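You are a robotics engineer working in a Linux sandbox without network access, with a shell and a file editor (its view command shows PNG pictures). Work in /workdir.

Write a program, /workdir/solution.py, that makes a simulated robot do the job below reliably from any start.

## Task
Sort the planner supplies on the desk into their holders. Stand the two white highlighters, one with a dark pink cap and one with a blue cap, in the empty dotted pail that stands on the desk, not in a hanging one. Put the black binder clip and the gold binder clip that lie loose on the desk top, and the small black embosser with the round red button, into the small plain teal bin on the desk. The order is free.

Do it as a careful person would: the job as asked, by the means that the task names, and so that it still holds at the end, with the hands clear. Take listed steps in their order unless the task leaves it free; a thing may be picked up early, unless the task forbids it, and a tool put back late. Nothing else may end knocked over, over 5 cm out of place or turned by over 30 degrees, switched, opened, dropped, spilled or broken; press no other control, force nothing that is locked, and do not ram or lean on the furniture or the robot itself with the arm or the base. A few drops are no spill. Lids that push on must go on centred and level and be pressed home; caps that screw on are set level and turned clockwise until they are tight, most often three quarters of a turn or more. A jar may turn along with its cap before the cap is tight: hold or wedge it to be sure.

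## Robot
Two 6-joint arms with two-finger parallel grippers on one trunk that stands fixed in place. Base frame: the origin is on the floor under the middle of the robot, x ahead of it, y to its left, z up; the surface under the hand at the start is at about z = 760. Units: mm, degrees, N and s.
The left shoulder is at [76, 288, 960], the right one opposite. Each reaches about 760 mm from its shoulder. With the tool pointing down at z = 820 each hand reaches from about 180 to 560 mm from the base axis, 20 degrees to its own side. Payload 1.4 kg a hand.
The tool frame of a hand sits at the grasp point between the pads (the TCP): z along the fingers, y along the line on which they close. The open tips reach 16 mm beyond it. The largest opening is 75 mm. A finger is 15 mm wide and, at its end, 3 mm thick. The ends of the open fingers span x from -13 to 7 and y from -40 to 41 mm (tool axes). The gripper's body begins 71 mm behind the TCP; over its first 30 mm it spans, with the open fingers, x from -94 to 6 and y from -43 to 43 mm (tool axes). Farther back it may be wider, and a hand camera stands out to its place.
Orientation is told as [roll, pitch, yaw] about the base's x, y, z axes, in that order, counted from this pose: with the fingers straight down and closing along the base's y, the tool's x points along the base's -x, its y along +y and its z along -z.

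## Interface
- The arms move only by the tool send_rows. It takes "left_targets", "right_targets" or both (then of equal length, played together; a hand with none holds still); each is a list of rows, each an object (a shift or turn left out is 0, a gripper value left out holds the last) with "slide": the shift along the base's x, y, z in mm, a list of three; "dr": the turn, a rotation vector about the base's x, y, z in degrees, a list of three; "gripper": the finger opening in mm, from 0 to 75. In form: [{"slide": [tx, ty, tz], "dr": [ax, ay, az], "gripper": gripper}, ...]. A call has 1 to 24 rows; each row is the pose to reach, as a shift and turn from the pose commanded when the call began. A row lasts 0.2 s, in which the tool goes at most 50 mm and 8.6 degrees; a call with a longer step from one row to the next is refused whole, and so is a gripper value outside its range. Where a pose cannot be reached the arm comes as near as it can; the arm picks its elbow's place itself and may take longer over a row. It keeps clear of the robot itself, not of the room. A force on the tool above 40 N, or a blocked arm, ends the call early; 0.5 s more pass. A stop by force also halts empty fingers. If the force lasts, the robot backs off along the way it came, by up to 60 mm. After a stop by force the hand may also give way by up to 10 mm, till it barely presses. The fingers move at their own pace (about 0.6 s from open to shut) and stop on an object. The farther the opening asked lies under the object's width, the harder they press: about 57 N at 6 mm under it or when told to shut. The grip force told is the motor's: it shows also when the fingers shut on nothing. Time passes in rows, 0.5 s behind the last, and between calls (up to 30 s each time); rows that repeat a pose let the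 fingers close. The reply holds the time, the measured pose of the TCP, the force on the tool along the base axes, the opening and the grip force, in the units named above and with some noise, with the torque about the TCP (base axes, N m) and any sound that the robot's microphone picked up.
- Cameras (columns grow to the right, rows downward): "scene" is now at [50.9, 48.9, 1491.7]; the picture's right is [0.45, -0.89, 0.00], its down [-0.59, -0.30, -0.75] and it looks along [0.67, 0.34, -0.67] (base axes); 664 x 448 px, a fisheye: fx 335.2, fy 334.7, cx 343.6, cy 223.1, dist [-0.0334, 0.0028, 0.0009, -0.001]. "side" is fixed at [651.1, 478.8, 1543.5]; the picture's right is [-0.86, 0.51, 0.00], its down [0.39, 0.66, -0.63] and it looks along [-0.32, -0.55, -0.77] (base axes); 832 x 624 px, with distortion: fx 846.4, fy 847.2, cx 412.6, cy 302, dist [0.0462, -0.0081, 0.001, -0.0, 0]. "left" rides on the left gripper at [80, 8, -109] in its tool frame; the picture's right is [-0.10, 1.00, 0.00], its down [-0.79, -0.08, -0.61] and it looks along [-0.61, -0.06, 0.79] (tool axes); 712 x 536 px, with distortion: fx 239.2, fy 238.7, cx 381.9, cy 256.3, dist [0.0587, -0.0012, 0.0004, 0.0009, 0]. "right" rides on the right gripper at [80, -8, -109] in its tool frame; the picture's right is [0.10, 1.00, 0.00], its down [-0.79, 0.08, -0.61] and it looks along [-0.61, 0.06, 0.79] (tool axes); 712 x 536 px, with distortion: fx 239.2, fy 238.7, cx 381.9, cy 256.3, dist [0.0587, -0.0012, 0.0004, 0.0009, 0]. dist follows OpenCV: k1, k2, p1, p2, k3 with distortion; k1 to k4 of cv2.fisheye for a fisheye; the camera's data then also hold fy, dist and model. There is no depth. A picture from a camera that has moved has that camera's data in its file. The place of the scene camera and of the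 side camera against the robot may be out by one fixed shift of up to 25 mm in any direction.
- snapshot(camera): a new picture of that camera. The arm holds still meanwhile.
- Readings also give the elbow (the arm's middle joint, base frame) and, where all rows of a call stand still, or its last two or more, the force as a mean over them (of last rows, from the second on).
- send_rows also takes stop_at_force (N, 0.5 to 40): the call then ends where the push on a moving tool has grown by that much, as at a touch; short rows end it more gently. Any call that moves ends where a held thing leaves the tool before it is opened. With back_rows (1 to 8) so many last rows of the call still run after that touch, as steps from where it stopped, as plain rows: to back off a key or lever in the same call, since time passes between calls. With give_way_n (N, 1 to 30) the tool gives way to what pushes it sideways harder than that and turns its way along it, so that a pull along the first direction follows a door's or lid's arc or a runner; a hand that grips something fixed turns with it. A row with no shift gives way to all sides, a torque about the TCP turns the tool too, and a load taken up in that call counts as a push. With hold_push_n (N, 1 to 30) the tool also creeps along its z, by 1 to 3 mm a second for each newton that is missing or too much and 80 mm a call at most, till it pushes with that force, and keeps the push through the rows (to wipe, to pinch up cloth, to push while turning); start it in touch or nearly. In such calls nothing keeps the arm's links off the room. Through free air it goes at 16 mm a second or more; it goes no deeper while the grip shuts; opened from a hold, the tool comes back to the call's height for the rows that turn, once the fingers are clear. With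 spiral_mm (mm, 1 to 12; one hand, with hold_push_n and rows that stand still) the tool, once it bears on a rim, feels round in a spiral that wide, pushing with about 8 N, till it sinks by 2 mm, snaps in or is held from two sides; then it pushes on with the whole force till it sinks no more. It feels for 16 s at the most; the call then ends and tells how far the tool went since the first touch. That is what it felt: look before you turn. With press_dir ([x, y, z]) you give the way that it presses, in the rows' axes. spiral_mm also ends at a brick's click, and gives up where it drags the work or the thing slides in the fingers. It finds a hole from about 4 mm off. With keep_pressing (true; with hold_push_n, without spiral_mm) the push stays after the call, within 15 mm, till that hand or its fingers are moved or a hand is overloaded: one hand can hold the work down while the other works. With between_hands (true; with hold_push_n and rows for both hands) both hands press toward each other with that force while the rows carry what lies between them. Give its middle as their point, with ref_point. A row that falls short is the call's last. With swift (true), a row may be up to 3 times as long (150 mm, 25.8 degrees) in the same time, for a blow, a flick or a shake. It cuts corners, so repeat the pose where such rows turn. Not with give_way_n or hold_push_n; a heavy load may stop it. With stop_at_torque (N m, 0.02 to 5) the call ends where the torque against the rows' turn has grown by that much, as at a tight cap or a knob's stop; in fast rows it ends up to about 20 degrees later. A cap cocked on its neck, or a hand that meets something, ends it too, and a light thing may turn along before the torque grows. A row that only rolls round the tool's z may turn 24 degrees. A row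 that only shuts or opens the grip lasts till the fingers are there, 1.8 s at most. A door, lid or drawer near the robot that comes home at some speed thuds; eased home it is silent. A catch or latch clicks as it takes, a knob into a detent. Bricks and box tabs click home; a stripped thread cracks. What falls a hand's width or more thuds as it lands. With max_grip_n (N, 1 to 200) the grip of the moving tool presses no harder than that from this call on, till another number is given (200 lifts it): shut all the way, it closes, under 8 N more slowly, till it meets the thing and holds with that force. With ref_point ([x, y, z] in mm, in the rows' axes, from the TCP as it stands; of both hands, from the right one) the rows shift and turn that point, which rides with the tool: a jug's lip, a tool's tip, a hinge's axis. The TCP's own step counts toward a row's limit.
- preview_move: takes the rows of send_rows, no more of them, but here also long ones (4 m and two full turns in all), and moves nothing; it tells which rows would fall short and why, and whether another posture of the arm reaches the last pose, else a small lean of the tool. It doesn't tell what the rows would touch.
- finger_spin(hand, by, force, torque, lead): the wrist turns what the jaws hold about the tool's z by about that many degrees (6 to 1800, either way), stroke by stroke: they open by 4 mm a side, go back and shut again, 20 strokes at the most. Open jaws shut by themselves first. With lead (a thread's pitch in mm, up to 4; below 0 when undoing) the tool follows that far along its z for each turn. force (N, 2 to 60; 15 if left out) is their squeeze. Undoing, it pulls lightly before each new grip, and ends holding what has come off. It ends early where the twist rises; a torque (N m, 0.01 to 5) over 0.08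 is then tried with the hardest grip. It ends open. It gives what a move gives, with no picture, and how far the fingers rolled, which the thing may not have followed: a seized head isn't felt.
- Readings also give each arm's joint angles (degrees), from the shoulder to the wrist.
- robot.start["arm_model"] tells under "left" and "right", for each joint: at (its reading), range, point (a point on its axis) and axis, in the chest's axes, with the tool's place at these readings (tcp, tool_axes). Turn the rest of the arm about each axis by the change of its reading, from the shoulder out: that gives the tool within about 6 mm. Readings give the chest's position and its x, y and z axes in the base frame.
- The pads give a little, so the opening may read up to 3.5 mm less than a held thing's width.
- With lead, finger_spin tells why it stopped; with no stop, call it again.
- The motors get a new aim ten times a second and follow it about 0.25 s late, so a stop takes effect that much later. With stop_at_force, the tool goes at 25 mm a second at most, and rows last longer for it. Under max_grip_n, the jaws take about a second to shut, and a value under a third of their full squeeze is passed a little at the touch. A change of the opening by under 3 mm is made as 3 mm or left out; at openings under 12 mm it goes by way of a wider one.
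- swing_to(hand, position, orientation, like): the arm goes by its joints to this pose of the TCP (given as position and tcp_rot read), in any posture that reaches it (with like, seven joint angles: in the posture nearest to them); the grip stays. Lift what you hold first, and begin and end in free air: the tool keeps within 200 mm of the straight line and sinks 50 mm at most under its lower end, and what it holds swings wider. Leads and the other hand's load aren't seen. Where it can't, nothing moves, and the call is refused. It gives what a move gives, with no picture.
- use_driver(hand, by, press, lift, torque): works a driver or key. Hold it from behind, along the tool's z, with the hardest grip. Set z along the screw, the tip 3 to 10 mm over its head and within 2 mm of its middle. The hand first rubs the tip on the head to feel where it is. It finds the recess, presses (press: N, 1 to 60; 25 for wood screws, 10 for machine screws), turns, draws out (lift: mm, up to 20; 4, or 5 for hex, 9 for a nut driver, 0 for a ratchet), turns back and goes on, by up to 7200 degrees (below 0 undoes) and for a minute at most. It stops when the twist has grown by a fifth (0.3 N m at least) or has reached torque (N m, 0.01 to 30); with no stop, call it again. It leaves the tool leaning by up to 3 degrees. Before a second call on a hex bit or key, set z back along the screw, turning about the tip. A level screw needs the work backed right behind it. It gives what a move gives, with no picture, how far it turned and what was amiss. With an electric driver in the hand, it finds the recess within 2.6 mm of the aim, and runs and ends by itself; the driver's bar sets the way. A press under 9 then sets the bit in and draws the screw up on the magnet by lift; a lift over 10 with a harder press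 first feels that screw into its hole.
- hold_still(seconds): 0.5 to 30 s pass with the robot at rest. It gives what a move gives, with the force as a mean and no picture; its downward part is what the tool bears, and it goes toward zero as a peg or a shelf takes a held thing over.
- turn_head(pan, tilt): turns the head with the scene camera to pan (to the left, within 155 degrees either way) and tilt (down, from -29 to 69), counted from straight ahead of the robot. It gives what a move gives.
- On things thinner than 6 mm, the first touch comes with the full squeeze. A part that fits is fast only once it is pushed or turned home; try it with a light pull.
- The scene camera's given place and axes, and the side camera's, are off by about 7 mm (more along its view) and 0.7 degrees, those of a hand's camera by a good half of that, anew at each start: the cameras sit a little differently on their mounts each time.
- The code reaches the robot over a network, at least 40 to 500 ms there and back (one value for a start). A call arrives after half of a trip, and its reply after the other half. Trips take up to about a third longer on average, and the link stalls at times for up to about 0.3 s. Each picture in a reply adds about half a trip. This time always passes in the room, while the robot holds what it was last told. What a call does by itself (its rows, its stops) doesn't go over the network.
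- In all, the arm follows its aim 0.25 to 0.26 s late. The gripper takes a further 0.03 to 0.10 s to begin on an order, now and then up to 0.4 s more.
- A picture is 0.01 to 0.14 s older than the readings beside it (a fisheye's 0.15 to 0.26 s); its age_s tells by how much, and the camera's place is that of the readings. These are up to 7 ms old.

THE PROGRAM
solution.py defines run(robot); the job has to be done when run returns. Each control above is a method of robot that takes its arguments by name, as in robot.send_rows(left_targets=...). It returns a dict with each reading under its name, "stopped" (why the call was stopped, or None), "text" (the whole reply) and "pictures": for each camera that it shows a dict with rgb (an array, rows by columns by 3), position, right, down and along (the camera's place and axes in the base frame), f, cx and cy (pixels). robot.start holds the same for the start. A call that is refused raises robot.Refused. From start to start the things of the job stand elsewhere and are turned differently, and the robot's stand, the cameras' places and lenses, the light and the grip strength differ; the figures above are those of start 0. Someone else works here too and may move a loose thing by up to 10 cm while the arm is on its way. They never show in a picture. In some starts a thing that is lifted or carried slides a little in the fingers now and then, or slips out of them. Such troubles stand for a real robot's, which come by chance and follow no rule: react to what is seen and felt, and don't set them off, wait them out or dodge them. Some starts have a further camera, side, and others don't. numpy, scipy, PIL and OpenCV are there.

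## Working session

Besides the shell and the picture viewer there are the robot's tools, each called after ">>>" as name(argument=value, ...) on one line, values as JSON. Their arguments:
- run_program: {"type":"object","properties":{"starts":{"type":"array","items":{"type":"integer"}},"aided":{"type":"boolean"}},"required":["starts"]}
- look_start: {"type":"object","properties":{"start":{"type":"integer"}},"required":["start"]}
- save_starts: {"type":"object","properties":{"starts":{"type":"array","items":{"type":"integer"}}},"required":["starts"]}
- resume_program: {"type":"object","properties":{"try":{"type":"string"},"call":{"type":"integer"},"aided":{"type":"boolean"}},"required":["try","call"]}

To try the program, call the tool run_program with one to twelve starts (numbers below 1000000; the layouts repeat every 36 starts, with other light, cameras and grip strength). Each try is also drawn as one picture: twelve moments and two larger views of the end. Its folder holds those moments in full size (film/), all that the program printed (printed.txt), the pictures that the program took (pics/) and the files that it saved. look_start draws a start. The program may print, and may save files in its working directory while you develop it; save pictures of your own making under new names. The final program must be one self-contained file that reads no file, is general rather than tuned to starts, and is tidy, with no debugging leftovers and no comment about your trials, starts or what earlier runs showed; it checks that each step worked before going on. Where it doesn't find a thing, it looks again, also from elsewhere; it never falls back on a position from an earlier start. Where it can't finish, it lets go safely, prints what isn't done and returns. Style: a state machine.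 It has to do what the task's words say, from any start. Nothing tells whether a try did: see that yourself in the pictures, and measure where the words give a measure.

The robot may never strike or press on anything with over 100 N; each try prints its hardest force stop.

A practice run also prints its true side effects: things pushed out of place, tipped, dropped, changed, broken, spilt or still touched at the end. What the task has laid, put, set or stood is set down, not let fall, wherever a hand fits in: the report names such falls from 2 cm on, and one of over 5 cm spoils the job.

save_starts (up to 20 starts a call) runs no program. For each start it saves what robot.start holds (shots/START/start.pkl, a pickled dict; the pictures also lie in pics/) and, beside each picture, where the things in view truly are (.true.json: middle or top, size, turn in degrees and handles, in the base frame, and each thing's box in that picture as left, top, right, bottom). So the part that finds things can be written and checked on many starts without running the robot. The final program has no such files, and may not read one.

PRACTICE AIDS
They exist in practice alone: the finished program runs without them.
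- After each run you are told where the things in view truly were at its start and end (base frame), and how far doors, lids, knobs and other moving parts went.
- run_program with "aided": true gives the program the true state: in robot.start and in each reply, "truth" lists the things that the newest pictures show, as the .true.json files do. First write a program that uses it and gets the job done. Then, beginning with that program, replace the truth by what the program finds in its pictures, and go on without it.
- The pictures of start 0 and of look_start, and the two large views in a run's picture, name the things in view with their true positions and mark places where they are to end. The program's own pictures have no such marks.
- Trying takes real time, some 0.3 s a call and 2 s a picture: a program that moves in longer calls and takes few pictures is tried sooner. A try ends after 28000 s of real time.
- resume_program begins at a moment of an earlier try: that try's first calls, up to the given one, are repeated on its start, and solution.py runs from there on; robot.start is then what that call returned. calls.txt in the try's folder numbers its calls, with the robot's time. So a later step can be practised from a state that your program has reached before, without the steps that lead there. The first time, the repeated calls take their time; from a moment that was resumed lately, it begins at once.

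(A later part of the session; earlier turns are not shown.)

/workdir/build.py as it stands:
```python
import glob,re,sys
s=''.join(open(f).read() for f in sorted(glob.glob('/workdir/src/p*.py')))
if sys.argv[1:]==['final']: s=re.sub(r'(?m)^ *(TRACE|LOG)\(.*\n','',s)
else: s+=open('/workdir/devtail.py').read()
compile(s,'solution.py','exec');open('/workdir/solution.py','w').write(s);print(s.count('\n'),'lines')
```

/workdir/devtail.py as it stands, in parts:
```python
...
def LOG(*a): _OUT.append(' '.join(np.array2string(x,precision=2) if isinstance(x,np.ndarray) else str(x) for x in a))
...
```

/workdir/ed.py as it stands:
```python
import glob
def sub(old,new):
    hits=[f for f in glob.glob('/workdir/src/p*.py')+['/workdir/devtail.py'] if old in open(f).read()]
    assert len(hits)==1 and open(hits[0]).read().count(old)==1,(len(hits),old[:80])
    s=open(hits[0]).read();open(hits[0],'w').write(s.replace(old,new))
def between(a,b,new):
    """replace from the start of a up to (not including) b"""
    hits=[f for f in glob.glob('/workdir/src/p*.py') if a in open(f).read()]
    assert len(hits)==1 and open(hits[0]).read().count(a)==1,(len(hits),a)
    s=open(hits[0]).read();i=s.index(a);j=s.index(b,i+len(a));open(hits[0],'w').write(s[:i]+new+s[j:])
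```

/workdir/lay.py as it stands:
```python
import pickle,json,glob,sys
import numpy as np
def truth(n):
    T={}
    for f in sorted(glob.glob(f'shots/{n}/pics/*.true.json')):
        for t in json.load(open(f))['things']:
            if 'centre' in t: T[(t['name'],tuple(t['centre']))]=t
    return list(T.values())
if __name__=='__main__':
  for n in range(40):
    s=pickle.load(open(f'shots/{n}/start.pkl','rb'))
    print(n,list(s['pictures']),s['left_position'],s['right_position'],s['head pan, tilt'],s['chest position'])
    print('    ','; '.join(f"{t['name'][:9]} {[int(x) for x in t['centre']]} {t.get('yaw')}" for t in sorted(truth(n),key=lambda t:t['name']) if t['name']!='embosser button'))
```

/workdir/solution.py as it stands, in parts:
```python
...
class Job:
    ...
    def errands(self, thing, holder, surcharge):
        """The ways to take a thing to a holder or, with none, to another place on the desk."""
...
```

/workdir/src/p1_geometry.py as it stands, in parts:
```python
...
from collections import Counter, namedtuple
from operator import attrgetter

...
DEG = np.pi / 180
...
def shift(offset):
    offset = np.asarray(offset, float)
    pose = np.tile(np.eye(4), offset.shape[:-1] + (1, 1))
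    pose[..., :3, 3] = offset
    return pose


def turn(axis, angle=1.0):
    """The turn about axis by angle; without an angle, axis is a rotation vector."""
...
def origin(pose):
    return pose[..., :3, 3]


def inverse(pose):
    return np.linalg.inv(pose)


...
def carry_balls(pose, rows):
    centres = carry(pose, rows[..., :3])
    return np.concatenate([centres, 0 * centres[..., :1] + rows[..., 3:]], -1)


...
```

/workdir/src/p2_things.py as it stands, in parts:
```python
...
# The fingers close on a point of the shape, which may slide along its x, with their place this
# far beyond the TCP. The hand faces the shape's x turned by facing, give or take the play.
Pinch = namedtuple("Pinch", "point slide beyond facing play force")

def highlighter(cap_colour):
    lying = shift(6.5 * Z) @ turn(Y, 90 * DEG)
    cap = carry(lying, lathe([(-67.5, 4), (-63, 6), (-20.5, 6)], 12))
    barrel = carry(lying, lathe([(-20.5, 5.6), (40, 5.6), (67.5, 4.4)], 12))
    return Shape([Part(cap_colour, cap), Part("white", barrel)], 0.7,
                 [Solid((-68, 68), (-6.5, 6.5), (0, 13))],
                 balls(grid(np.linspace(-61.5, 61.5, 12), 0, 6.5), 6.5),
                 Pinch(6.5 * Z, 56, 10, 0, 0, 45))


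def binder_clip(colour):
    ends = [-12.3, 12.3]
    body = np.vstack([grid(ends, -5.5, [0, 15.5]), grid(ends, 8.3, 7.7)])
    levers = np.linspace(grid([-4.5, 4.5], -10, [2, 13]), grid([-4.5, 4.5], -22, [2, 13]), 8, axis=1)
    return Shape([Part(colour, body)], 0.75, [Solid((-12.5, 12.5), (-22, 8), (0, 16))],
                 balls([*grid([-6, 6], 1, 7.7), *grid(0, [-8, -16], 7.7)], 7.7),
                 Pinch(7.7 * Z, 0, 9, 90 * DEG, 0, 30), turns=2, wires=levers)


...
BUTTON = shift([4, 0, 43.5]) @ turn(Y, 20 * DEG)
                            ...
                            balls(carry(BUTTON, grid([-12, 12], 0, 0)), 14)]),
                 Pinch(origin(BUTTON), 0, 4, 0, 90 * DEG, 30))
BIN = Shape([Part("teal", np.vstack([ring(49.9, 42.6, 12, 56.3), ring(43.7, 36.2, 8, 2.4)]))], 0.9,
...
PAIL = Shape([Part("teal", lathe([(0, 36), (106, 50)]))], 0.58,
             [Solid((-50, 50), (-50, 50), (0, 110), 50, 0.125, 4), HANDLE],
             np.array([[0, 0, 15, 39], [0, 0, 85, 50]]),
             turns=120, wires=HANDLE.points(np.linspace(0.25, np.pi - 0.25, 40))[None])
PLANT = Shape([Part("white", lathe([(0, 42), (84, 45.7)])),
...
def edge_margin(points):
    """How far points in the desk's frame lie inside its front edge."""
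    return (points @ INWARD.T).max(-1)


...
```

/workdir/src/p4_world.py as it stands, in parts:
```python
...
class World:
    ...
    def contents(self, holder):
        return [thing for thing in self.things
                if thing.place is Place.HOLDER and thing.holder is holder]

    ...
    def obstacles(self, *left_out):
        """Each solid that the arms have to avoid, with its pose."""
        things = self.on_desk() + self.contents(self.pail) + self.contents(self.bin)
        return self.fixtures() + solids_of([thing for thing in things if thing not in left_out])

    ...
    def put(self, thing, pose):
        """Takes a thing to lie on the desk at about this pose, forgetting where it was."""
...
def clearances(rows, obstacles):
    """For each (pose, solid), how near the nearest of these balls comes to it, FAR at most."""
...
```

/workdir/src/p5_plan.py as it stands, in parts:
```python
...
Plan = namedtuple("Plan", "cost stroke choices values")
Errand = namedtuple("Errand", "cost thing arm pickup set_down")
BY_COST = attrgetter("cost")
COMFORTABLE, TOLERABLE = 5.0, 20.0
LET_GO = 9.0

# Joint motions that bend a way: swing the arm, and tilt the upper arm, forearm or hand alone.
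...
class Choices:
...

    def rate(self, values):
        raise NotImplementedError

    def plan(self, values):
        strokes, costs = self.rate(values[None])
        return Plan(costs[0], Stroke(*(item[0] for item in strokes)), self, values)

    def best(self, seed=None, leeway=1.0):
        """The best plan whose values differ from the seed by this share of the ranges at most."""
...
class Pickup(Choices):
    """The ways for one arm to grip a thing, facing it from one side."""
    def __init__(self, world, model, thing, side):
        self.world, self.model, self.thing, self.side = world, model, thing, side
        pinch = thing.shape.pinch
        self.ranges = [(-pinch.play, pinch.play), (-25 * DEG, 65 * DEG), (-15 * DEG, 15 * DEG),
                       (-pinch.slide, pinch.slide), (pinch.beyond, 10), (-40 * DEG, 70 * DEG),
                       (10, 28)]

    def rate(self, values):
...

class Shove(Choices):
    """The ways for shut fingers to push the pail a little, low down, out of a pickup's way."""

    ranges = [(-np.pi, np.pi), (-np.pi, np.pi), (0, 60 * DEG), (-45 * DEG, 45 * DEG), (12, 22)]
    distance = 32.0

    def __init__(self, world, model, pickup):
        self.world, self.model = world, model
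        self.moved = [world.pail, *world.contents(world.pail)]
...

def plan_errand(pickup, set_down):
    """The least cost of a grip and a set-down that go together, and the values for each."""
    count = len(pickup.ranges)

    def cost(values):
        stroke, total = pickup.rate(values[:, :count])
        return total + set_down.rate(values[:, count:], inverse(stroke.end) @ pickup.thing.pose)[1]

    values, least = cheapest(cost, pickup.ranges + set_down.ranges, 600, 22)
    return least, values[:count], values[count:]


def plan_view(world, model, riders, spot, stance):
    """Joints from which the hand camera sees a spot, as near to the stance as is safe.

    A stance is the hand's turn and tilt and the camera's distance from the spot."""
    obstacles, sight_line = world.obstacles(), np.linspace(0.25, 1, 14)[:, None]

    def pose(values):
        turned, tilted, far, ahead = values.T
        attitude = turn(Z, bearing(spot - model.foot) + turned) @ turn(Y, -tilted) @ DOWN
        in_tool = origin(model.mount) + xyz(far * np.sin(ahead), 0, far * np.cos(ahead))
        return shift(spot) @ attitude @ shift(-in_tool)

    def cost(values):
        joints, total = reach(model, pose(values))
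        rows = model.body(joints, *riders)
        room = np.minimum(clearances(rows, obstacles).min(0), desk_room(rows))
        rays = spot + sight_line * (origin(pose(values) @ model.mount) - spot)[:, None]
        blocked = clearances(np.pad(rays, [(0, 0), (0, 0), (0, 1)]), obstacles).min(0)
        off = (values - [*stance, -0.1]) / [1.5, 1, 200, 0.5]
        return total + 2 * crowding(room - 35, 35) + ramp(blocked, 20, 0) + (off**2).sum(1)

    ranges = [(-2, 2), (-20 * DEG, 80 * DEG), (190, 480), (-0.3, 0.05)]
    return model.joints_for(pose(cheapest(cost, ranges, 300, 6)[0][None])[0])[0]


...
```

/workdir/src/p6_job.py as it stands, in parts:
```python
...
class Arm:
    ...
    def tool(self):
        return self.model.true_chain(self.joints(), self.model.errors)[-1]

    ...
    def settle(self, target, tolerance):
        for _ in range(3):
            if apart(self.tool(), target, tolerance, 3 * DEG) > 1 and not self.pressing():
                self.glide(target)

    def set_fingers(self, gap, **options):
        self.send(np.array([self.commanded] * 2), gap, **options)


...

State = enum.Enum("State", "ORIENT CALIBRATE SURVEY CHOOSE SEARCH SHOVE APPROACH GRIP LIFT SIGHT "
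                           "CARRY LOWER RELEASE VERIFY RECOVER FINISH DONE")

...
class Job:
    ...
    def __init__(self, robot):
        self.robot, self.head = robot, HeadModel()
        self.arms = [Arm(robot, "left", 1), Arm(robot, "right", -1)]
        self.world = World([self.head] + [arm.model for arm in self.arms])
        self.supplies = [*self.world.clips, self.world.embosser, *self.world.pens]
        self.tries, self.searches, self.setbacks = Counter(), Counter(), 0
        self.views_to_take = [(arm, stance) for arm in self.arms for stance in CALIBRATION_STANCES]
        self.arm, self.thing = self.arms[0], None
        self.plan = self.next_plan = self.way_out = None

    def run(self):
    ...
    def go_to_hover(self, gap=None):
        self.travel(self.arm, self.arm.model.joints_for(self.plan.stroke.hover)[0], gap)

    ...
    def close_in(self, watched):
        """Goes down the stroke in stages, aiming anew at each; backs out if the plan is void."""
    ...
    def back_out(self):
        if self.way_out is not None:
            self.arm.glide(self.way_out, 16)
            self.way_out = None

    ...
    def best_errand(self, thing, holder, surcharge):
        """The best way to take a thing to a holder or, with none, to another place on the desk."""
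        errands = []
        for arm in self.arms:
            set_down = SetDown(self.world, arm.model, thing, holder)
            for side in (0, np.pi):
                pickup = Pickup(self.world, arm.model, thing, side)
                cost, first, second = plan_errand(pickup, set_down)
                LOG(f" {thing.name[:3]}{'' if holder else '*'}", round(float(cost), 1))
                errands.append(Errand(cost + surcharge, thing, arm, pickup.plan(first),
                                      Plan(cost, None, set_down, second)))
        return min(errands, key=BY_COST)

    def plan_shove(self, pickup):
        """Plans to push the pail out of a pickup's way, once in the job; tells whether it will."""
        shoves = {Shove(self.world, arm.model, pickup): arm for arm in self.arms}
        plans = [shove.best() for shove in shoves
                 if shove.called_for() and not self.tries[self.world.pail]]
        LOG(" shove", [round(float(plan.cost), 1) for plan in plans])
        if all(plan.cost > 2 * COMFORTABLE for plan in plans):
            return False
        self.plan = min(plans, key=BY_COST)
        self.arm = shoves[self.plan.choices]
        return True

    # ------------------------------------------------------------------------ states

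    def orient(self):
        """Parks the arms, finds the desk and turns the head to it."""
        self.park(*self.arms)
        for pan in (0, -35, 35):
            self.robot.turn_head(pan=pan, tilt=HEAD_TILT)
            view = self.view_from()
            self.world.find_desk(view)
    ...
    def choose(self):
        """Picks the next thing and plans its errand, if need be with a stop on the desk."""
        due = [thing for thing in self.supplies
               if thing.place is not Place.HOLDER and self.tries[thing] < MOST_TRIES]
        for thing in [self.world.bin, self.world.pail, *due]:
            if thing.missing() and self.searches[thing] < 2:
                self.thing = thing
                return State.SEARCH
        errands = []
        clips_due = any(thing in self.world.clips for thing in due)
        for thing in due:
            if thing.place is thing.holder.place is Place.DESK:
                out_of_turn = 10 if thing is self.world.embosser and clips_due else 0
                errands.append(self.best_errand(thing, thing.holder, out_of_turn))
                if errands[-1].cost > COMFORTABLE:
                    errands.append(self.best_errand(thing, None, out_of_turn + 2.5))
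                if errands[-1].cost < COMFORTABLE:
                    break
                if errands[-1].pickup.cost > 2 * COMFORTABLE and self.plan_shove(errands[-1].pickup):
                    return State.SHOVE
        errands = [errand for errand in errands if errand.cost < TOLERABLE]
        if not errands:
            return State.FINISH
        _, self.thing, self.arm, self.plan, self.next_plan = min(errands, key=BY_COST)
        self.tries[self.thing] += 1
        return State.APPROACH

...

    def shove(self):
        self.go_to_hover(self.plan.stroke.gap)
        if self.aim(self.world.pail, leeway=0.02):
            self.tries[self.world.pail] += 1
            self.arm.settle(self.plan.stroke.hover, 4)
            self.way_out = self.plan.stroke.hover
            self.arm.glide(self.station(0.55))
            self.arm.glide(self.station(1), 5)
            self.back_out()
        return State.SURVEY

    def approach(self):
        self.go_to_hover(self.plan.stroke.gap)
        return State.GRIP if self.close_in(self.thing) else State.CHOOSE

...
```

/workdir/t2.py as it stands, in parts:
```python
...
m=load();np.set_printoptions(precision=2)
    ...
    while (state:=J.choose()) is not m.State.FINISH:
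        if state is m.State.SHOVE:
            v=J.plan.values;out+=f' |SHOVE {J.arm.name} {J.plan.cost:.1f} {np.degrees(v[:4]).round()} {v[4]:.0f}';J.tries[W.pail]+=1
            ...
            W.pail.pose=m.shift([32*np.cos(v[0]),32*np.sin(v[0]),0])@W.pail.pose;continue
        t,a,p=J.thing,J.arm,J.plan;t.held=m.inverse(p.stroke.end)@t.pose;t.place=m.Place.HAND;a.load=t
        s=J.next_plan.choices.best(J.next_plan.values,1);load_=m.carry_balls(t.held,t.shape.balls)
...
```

View /workdir/v/a.png

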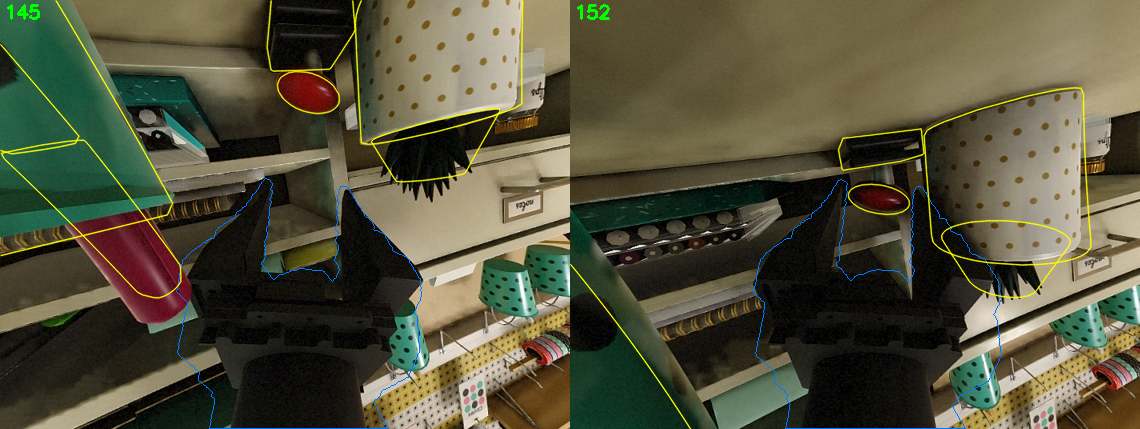

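```bash
cd /workdir && python3 - <<'E'
from ed import *
between("class Shove(Choices)","def plan_errand(","")
sub('''def plan_view(''','''def plan_pickup(world, models, thing):
    plans = [Pickup(world, model, thing, side).best() for model in models for side in SIDES]
    return min(plans, key=BY_COST)


def plan_room(world, models, thing):
    """The least cost of gripping a thing with the empty pail set a little aside, and that shift."""
    pail, home, options = world.pail, world.pail.pose, [(np.inf, None)]
    for offset in turn(Z, np.arange(8) * np.pi / 4)[:, :3, 0] * ASIDE:
        pail.pose = shift(offset) @ home
        room = clearances(carry_balls(pail.pose, PAIL.balls), world.obstacles(pail)).min()
        if room > 8 and edge_margin(origin(inverse(world.desk) @ pail.pose)) > 60:
            options.append((plan_pickup(world, models, thing).cost, offset))
    pail.pose = home
    return min(options, key=BY_COST)


def plan_view(''')
sub('BY_COST = attrgetter("cost")','BY_COST = itemgetter(0)')
sub("import attrgetter","import itemgetter")
sub("LET_GO = 9.0\n","SIDES = (0, np.pi)\nLET_GO = 9.0  # how far the fingers open from a thing\nASIDE = 38.0  # how far the pail may be moved to make room\n")
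sub("for side in (0, np.pi):","for side in SIDES:")
sub('''[0, 0, 85, 50]]),
''','''[0, 0, 85, 50]]), Pinch(166 * Z, 4, 15),
''')
sub('''# far beyond the TCP. The hand faces the shape's x turned by facing, give or take the play.
Pinch = namedtuple("Pinch", "point slide beyond facing play force")''','''# far beyond the TCP. The hand faces the shape's x turned by facing, give or take skew and roll.
Pinch = namedtuple("Pinch", "point beyond force slide facing skew roll",
                   defaults=(0, 0, 0, 15 * DEG))''')
sub("Pinch(6.5 * Z, 56, 10, 0, 0, 45)","Pinch(6.5 * Z, 10, 45, slide=56)")
sub("Pinch(7.7 * Z, 0, 9, 90 * DEG, 0, 30)","Pinch(7.7 * Z, 9, 30, facing=90 * DEG)")
sub("Pinch(origin(BUTTON), 0, 4, 0, 90 * DEG, 30)","Pinch(origin(BUTTON), 4, 30, skew=90 * DEG, roll=30 * DEG)")
between("        self.ranges = [(-pinch.play","    def rate(self, values):\n        skew",'''        self.ranges = [(-pinch.skew, pinch.skew), (-25 * DEG, 65 * DEG), (-pinch.roll, pinch.roll),
                       (-pinch.slide, pinch.slide), (pinch.beyond, 10), (-40 * DEG, 70 * DEG),
                       (9, 28)]

''')
sub("SEARCH SHOVE APPROACH GRIP LIFT SIGHT \"\n                           \"CARRY","SEARCH MAKE_ROOM APPROACH GRIP LIFT \"\n                           \"SIGHT CARRY")
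sub('"cost thing arm pickup set_down"','"cost pickup set_down"')
sub('''                errands.append(Errand(cost + surcharge, thing, arm, pickup.plan(first),
''','''                errands.append(Errand(cost + surcharge, pickup.plan(first),
''')
between("    def plan_shove(self","    # ------------------------------------------------------------------------ states",'''    def take_on(self, pickup):
        self.plan, self.thing = pickup, pickup.choices.thing
        self.arm = next(arm for arm in self.arms if arm.model is pickup.choices.model)
        self.tries[self.thing] += 1

    def pail_in_way_of(self, pickup):
        """Whether a pickup calls for setting the pail aside; if so, that is taken on."""
        world, models = self.world, [arm.model for arm in self.arms]
        if pickup.cost < 2 * COMFORTABLE or self.pail_moved or world.contents(world.pail):
            return False
        eased, self.aside = plan_room(world, models, pickup.choices.thing)
        by_handle = plan_pickup(world, models, world.pail)
        LOG(" room", round(float(eased), 1), self.aside, round(float(by_handle.cost), 1))
        if eased + by_handle.cost + 4 + self.tries[world.pail] > pickup.cost:
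            return False
        self.take_on(by_handle)
        return True

''')
sub('''                if errands[-1].pickup.cost > 2 * COMFORTABLE and self.plan_shove(errands[-1].pickup):
                    return State.SHOVE''','''                if self.pail_in_way_of(min(errands[-2:], key=BY_COST).pickup):
                    return State.MAKE_ROOM''')
sub('''        _, self.thing, self.arm, self.plan, self.next_plan = min(errands, key=BY_COST)
        self.tries[self.thing] += 1
''','''        _, pickup, self.next_plan = min(errands, key=BY_COST)
        self.take_on(pickup)
''')
sub('''        self.plan = self.next_plan = self.way_out = None
''','''        self.plan = self.next_plan = self.way_out = self.aside = None
        self.pail_moved = False
''')
between("    def shove(self):","    def approach(self):",'''    def make_room(self):
        """Lifts the pail by its handle and sets it down a little aside."""
        arm, pail = self.arm, self.world.pail
        self.go_to_hover(self.plan.stroke.gap)
        if self.close_in(pail):
            self.pail_moved, start = True, arm.tool()
            arm.set_fingers(0, max_grip_n=PAIL.pinch.force)
            for offset in (14 * Z, 14 * Z + self.aside, self.aside):
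                arm.settle(shift(offset) @ start, 2)
            arm.set_fingers(self.plan.stroke.gap)
            self.world.put(pail, shift(self.aside) @ pail.pose)
            self.way_out = shift(self.aside) @ self.way_out
            self.back_out()
        return State.SURVEY

''')
s=open('/workdir/t2.py').read()
i=s.index("        if state is m.State.SHOVE");j=s.index("        t,a,p=J.thing")
s=s[:i]+"""        if state is m.State.MAKE_ROOM:
            out+=f' |ROOM {J.arm.name} {J.plan.cost:.1f} {J.aside.round()}';J.pail_moved=True
            W.pail.pose=m.shift(J.aside)@W.pail.pose;continue
"""+s[j:]
open('/workdir/t2.py','w').write(s)
E
export OMP_NUM_THREADS=1; python3 t2.py 14 19 > /tmp/a.txt & time python3 t2.py 20 20; wait; cat /tmp/a.txt; python3 build.py
```

```text
20 |gol l 0.1>1.2 d4 r22,5 |bla l 0.1>1.4 d4 r15,6 |ROOM right 0.1 [-38.   0.   0.] |blu r 0.5>0.5 d10 r13,10 |pin l 0.1>0.4 d7 r67,10 |emb* r 12.0>0.0 d1 r-4,63 |emb l 0.3>1.4 d5 r40,5 
20 |gol l 0.2>1.0 d9 r27,5 |bla r 0.4>0.9 d4 r37,8 |ROOM right 0.1 [-38.   0.   0.] |blu r 0.7>0.4 d8 r13,10 |pin r 0.1>0.2 d9 r16,11 |emb* r 11.6>0.0 d1 r-4,63 |emb r 0.1>1.4 d7 r18,7 
14 |gol l 0.2>1.0 d8 r20,5 |bla l 0.7>1.3 d5 r14,5 |blu l 0.2>0.2 d7 r23,12 |pin r 0.1>0.4 d7 r60,9 |emb* r 9.4>0.0 d1 r-1,64 |emb l 0.3>1.0 d7 r31,4 
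19 |gol l 2.9>0.8 d7 r3,6 |bla l 0.2>1.0 d12 r28,6 |blu l 0.6>0.1 d5 r25,13 |pin r 0.0>1.6 d5 r65,13 |emb r 3.7>1.6 d5 r3,7 
1677 lines
real	1m37.805s
user	2m29.081s
sys	0m4.734s
```

```bash
cd /workdir && python3 - <<'E'
from ed import *
sub("                if errands[-1].cost < COMFORTABLE:\n","                if errands[-1].cost < (TOLERABLE if self.pail_moved else COMFORTABLE):\n")
E
python3 build.py
```

```text
1677 lines
```

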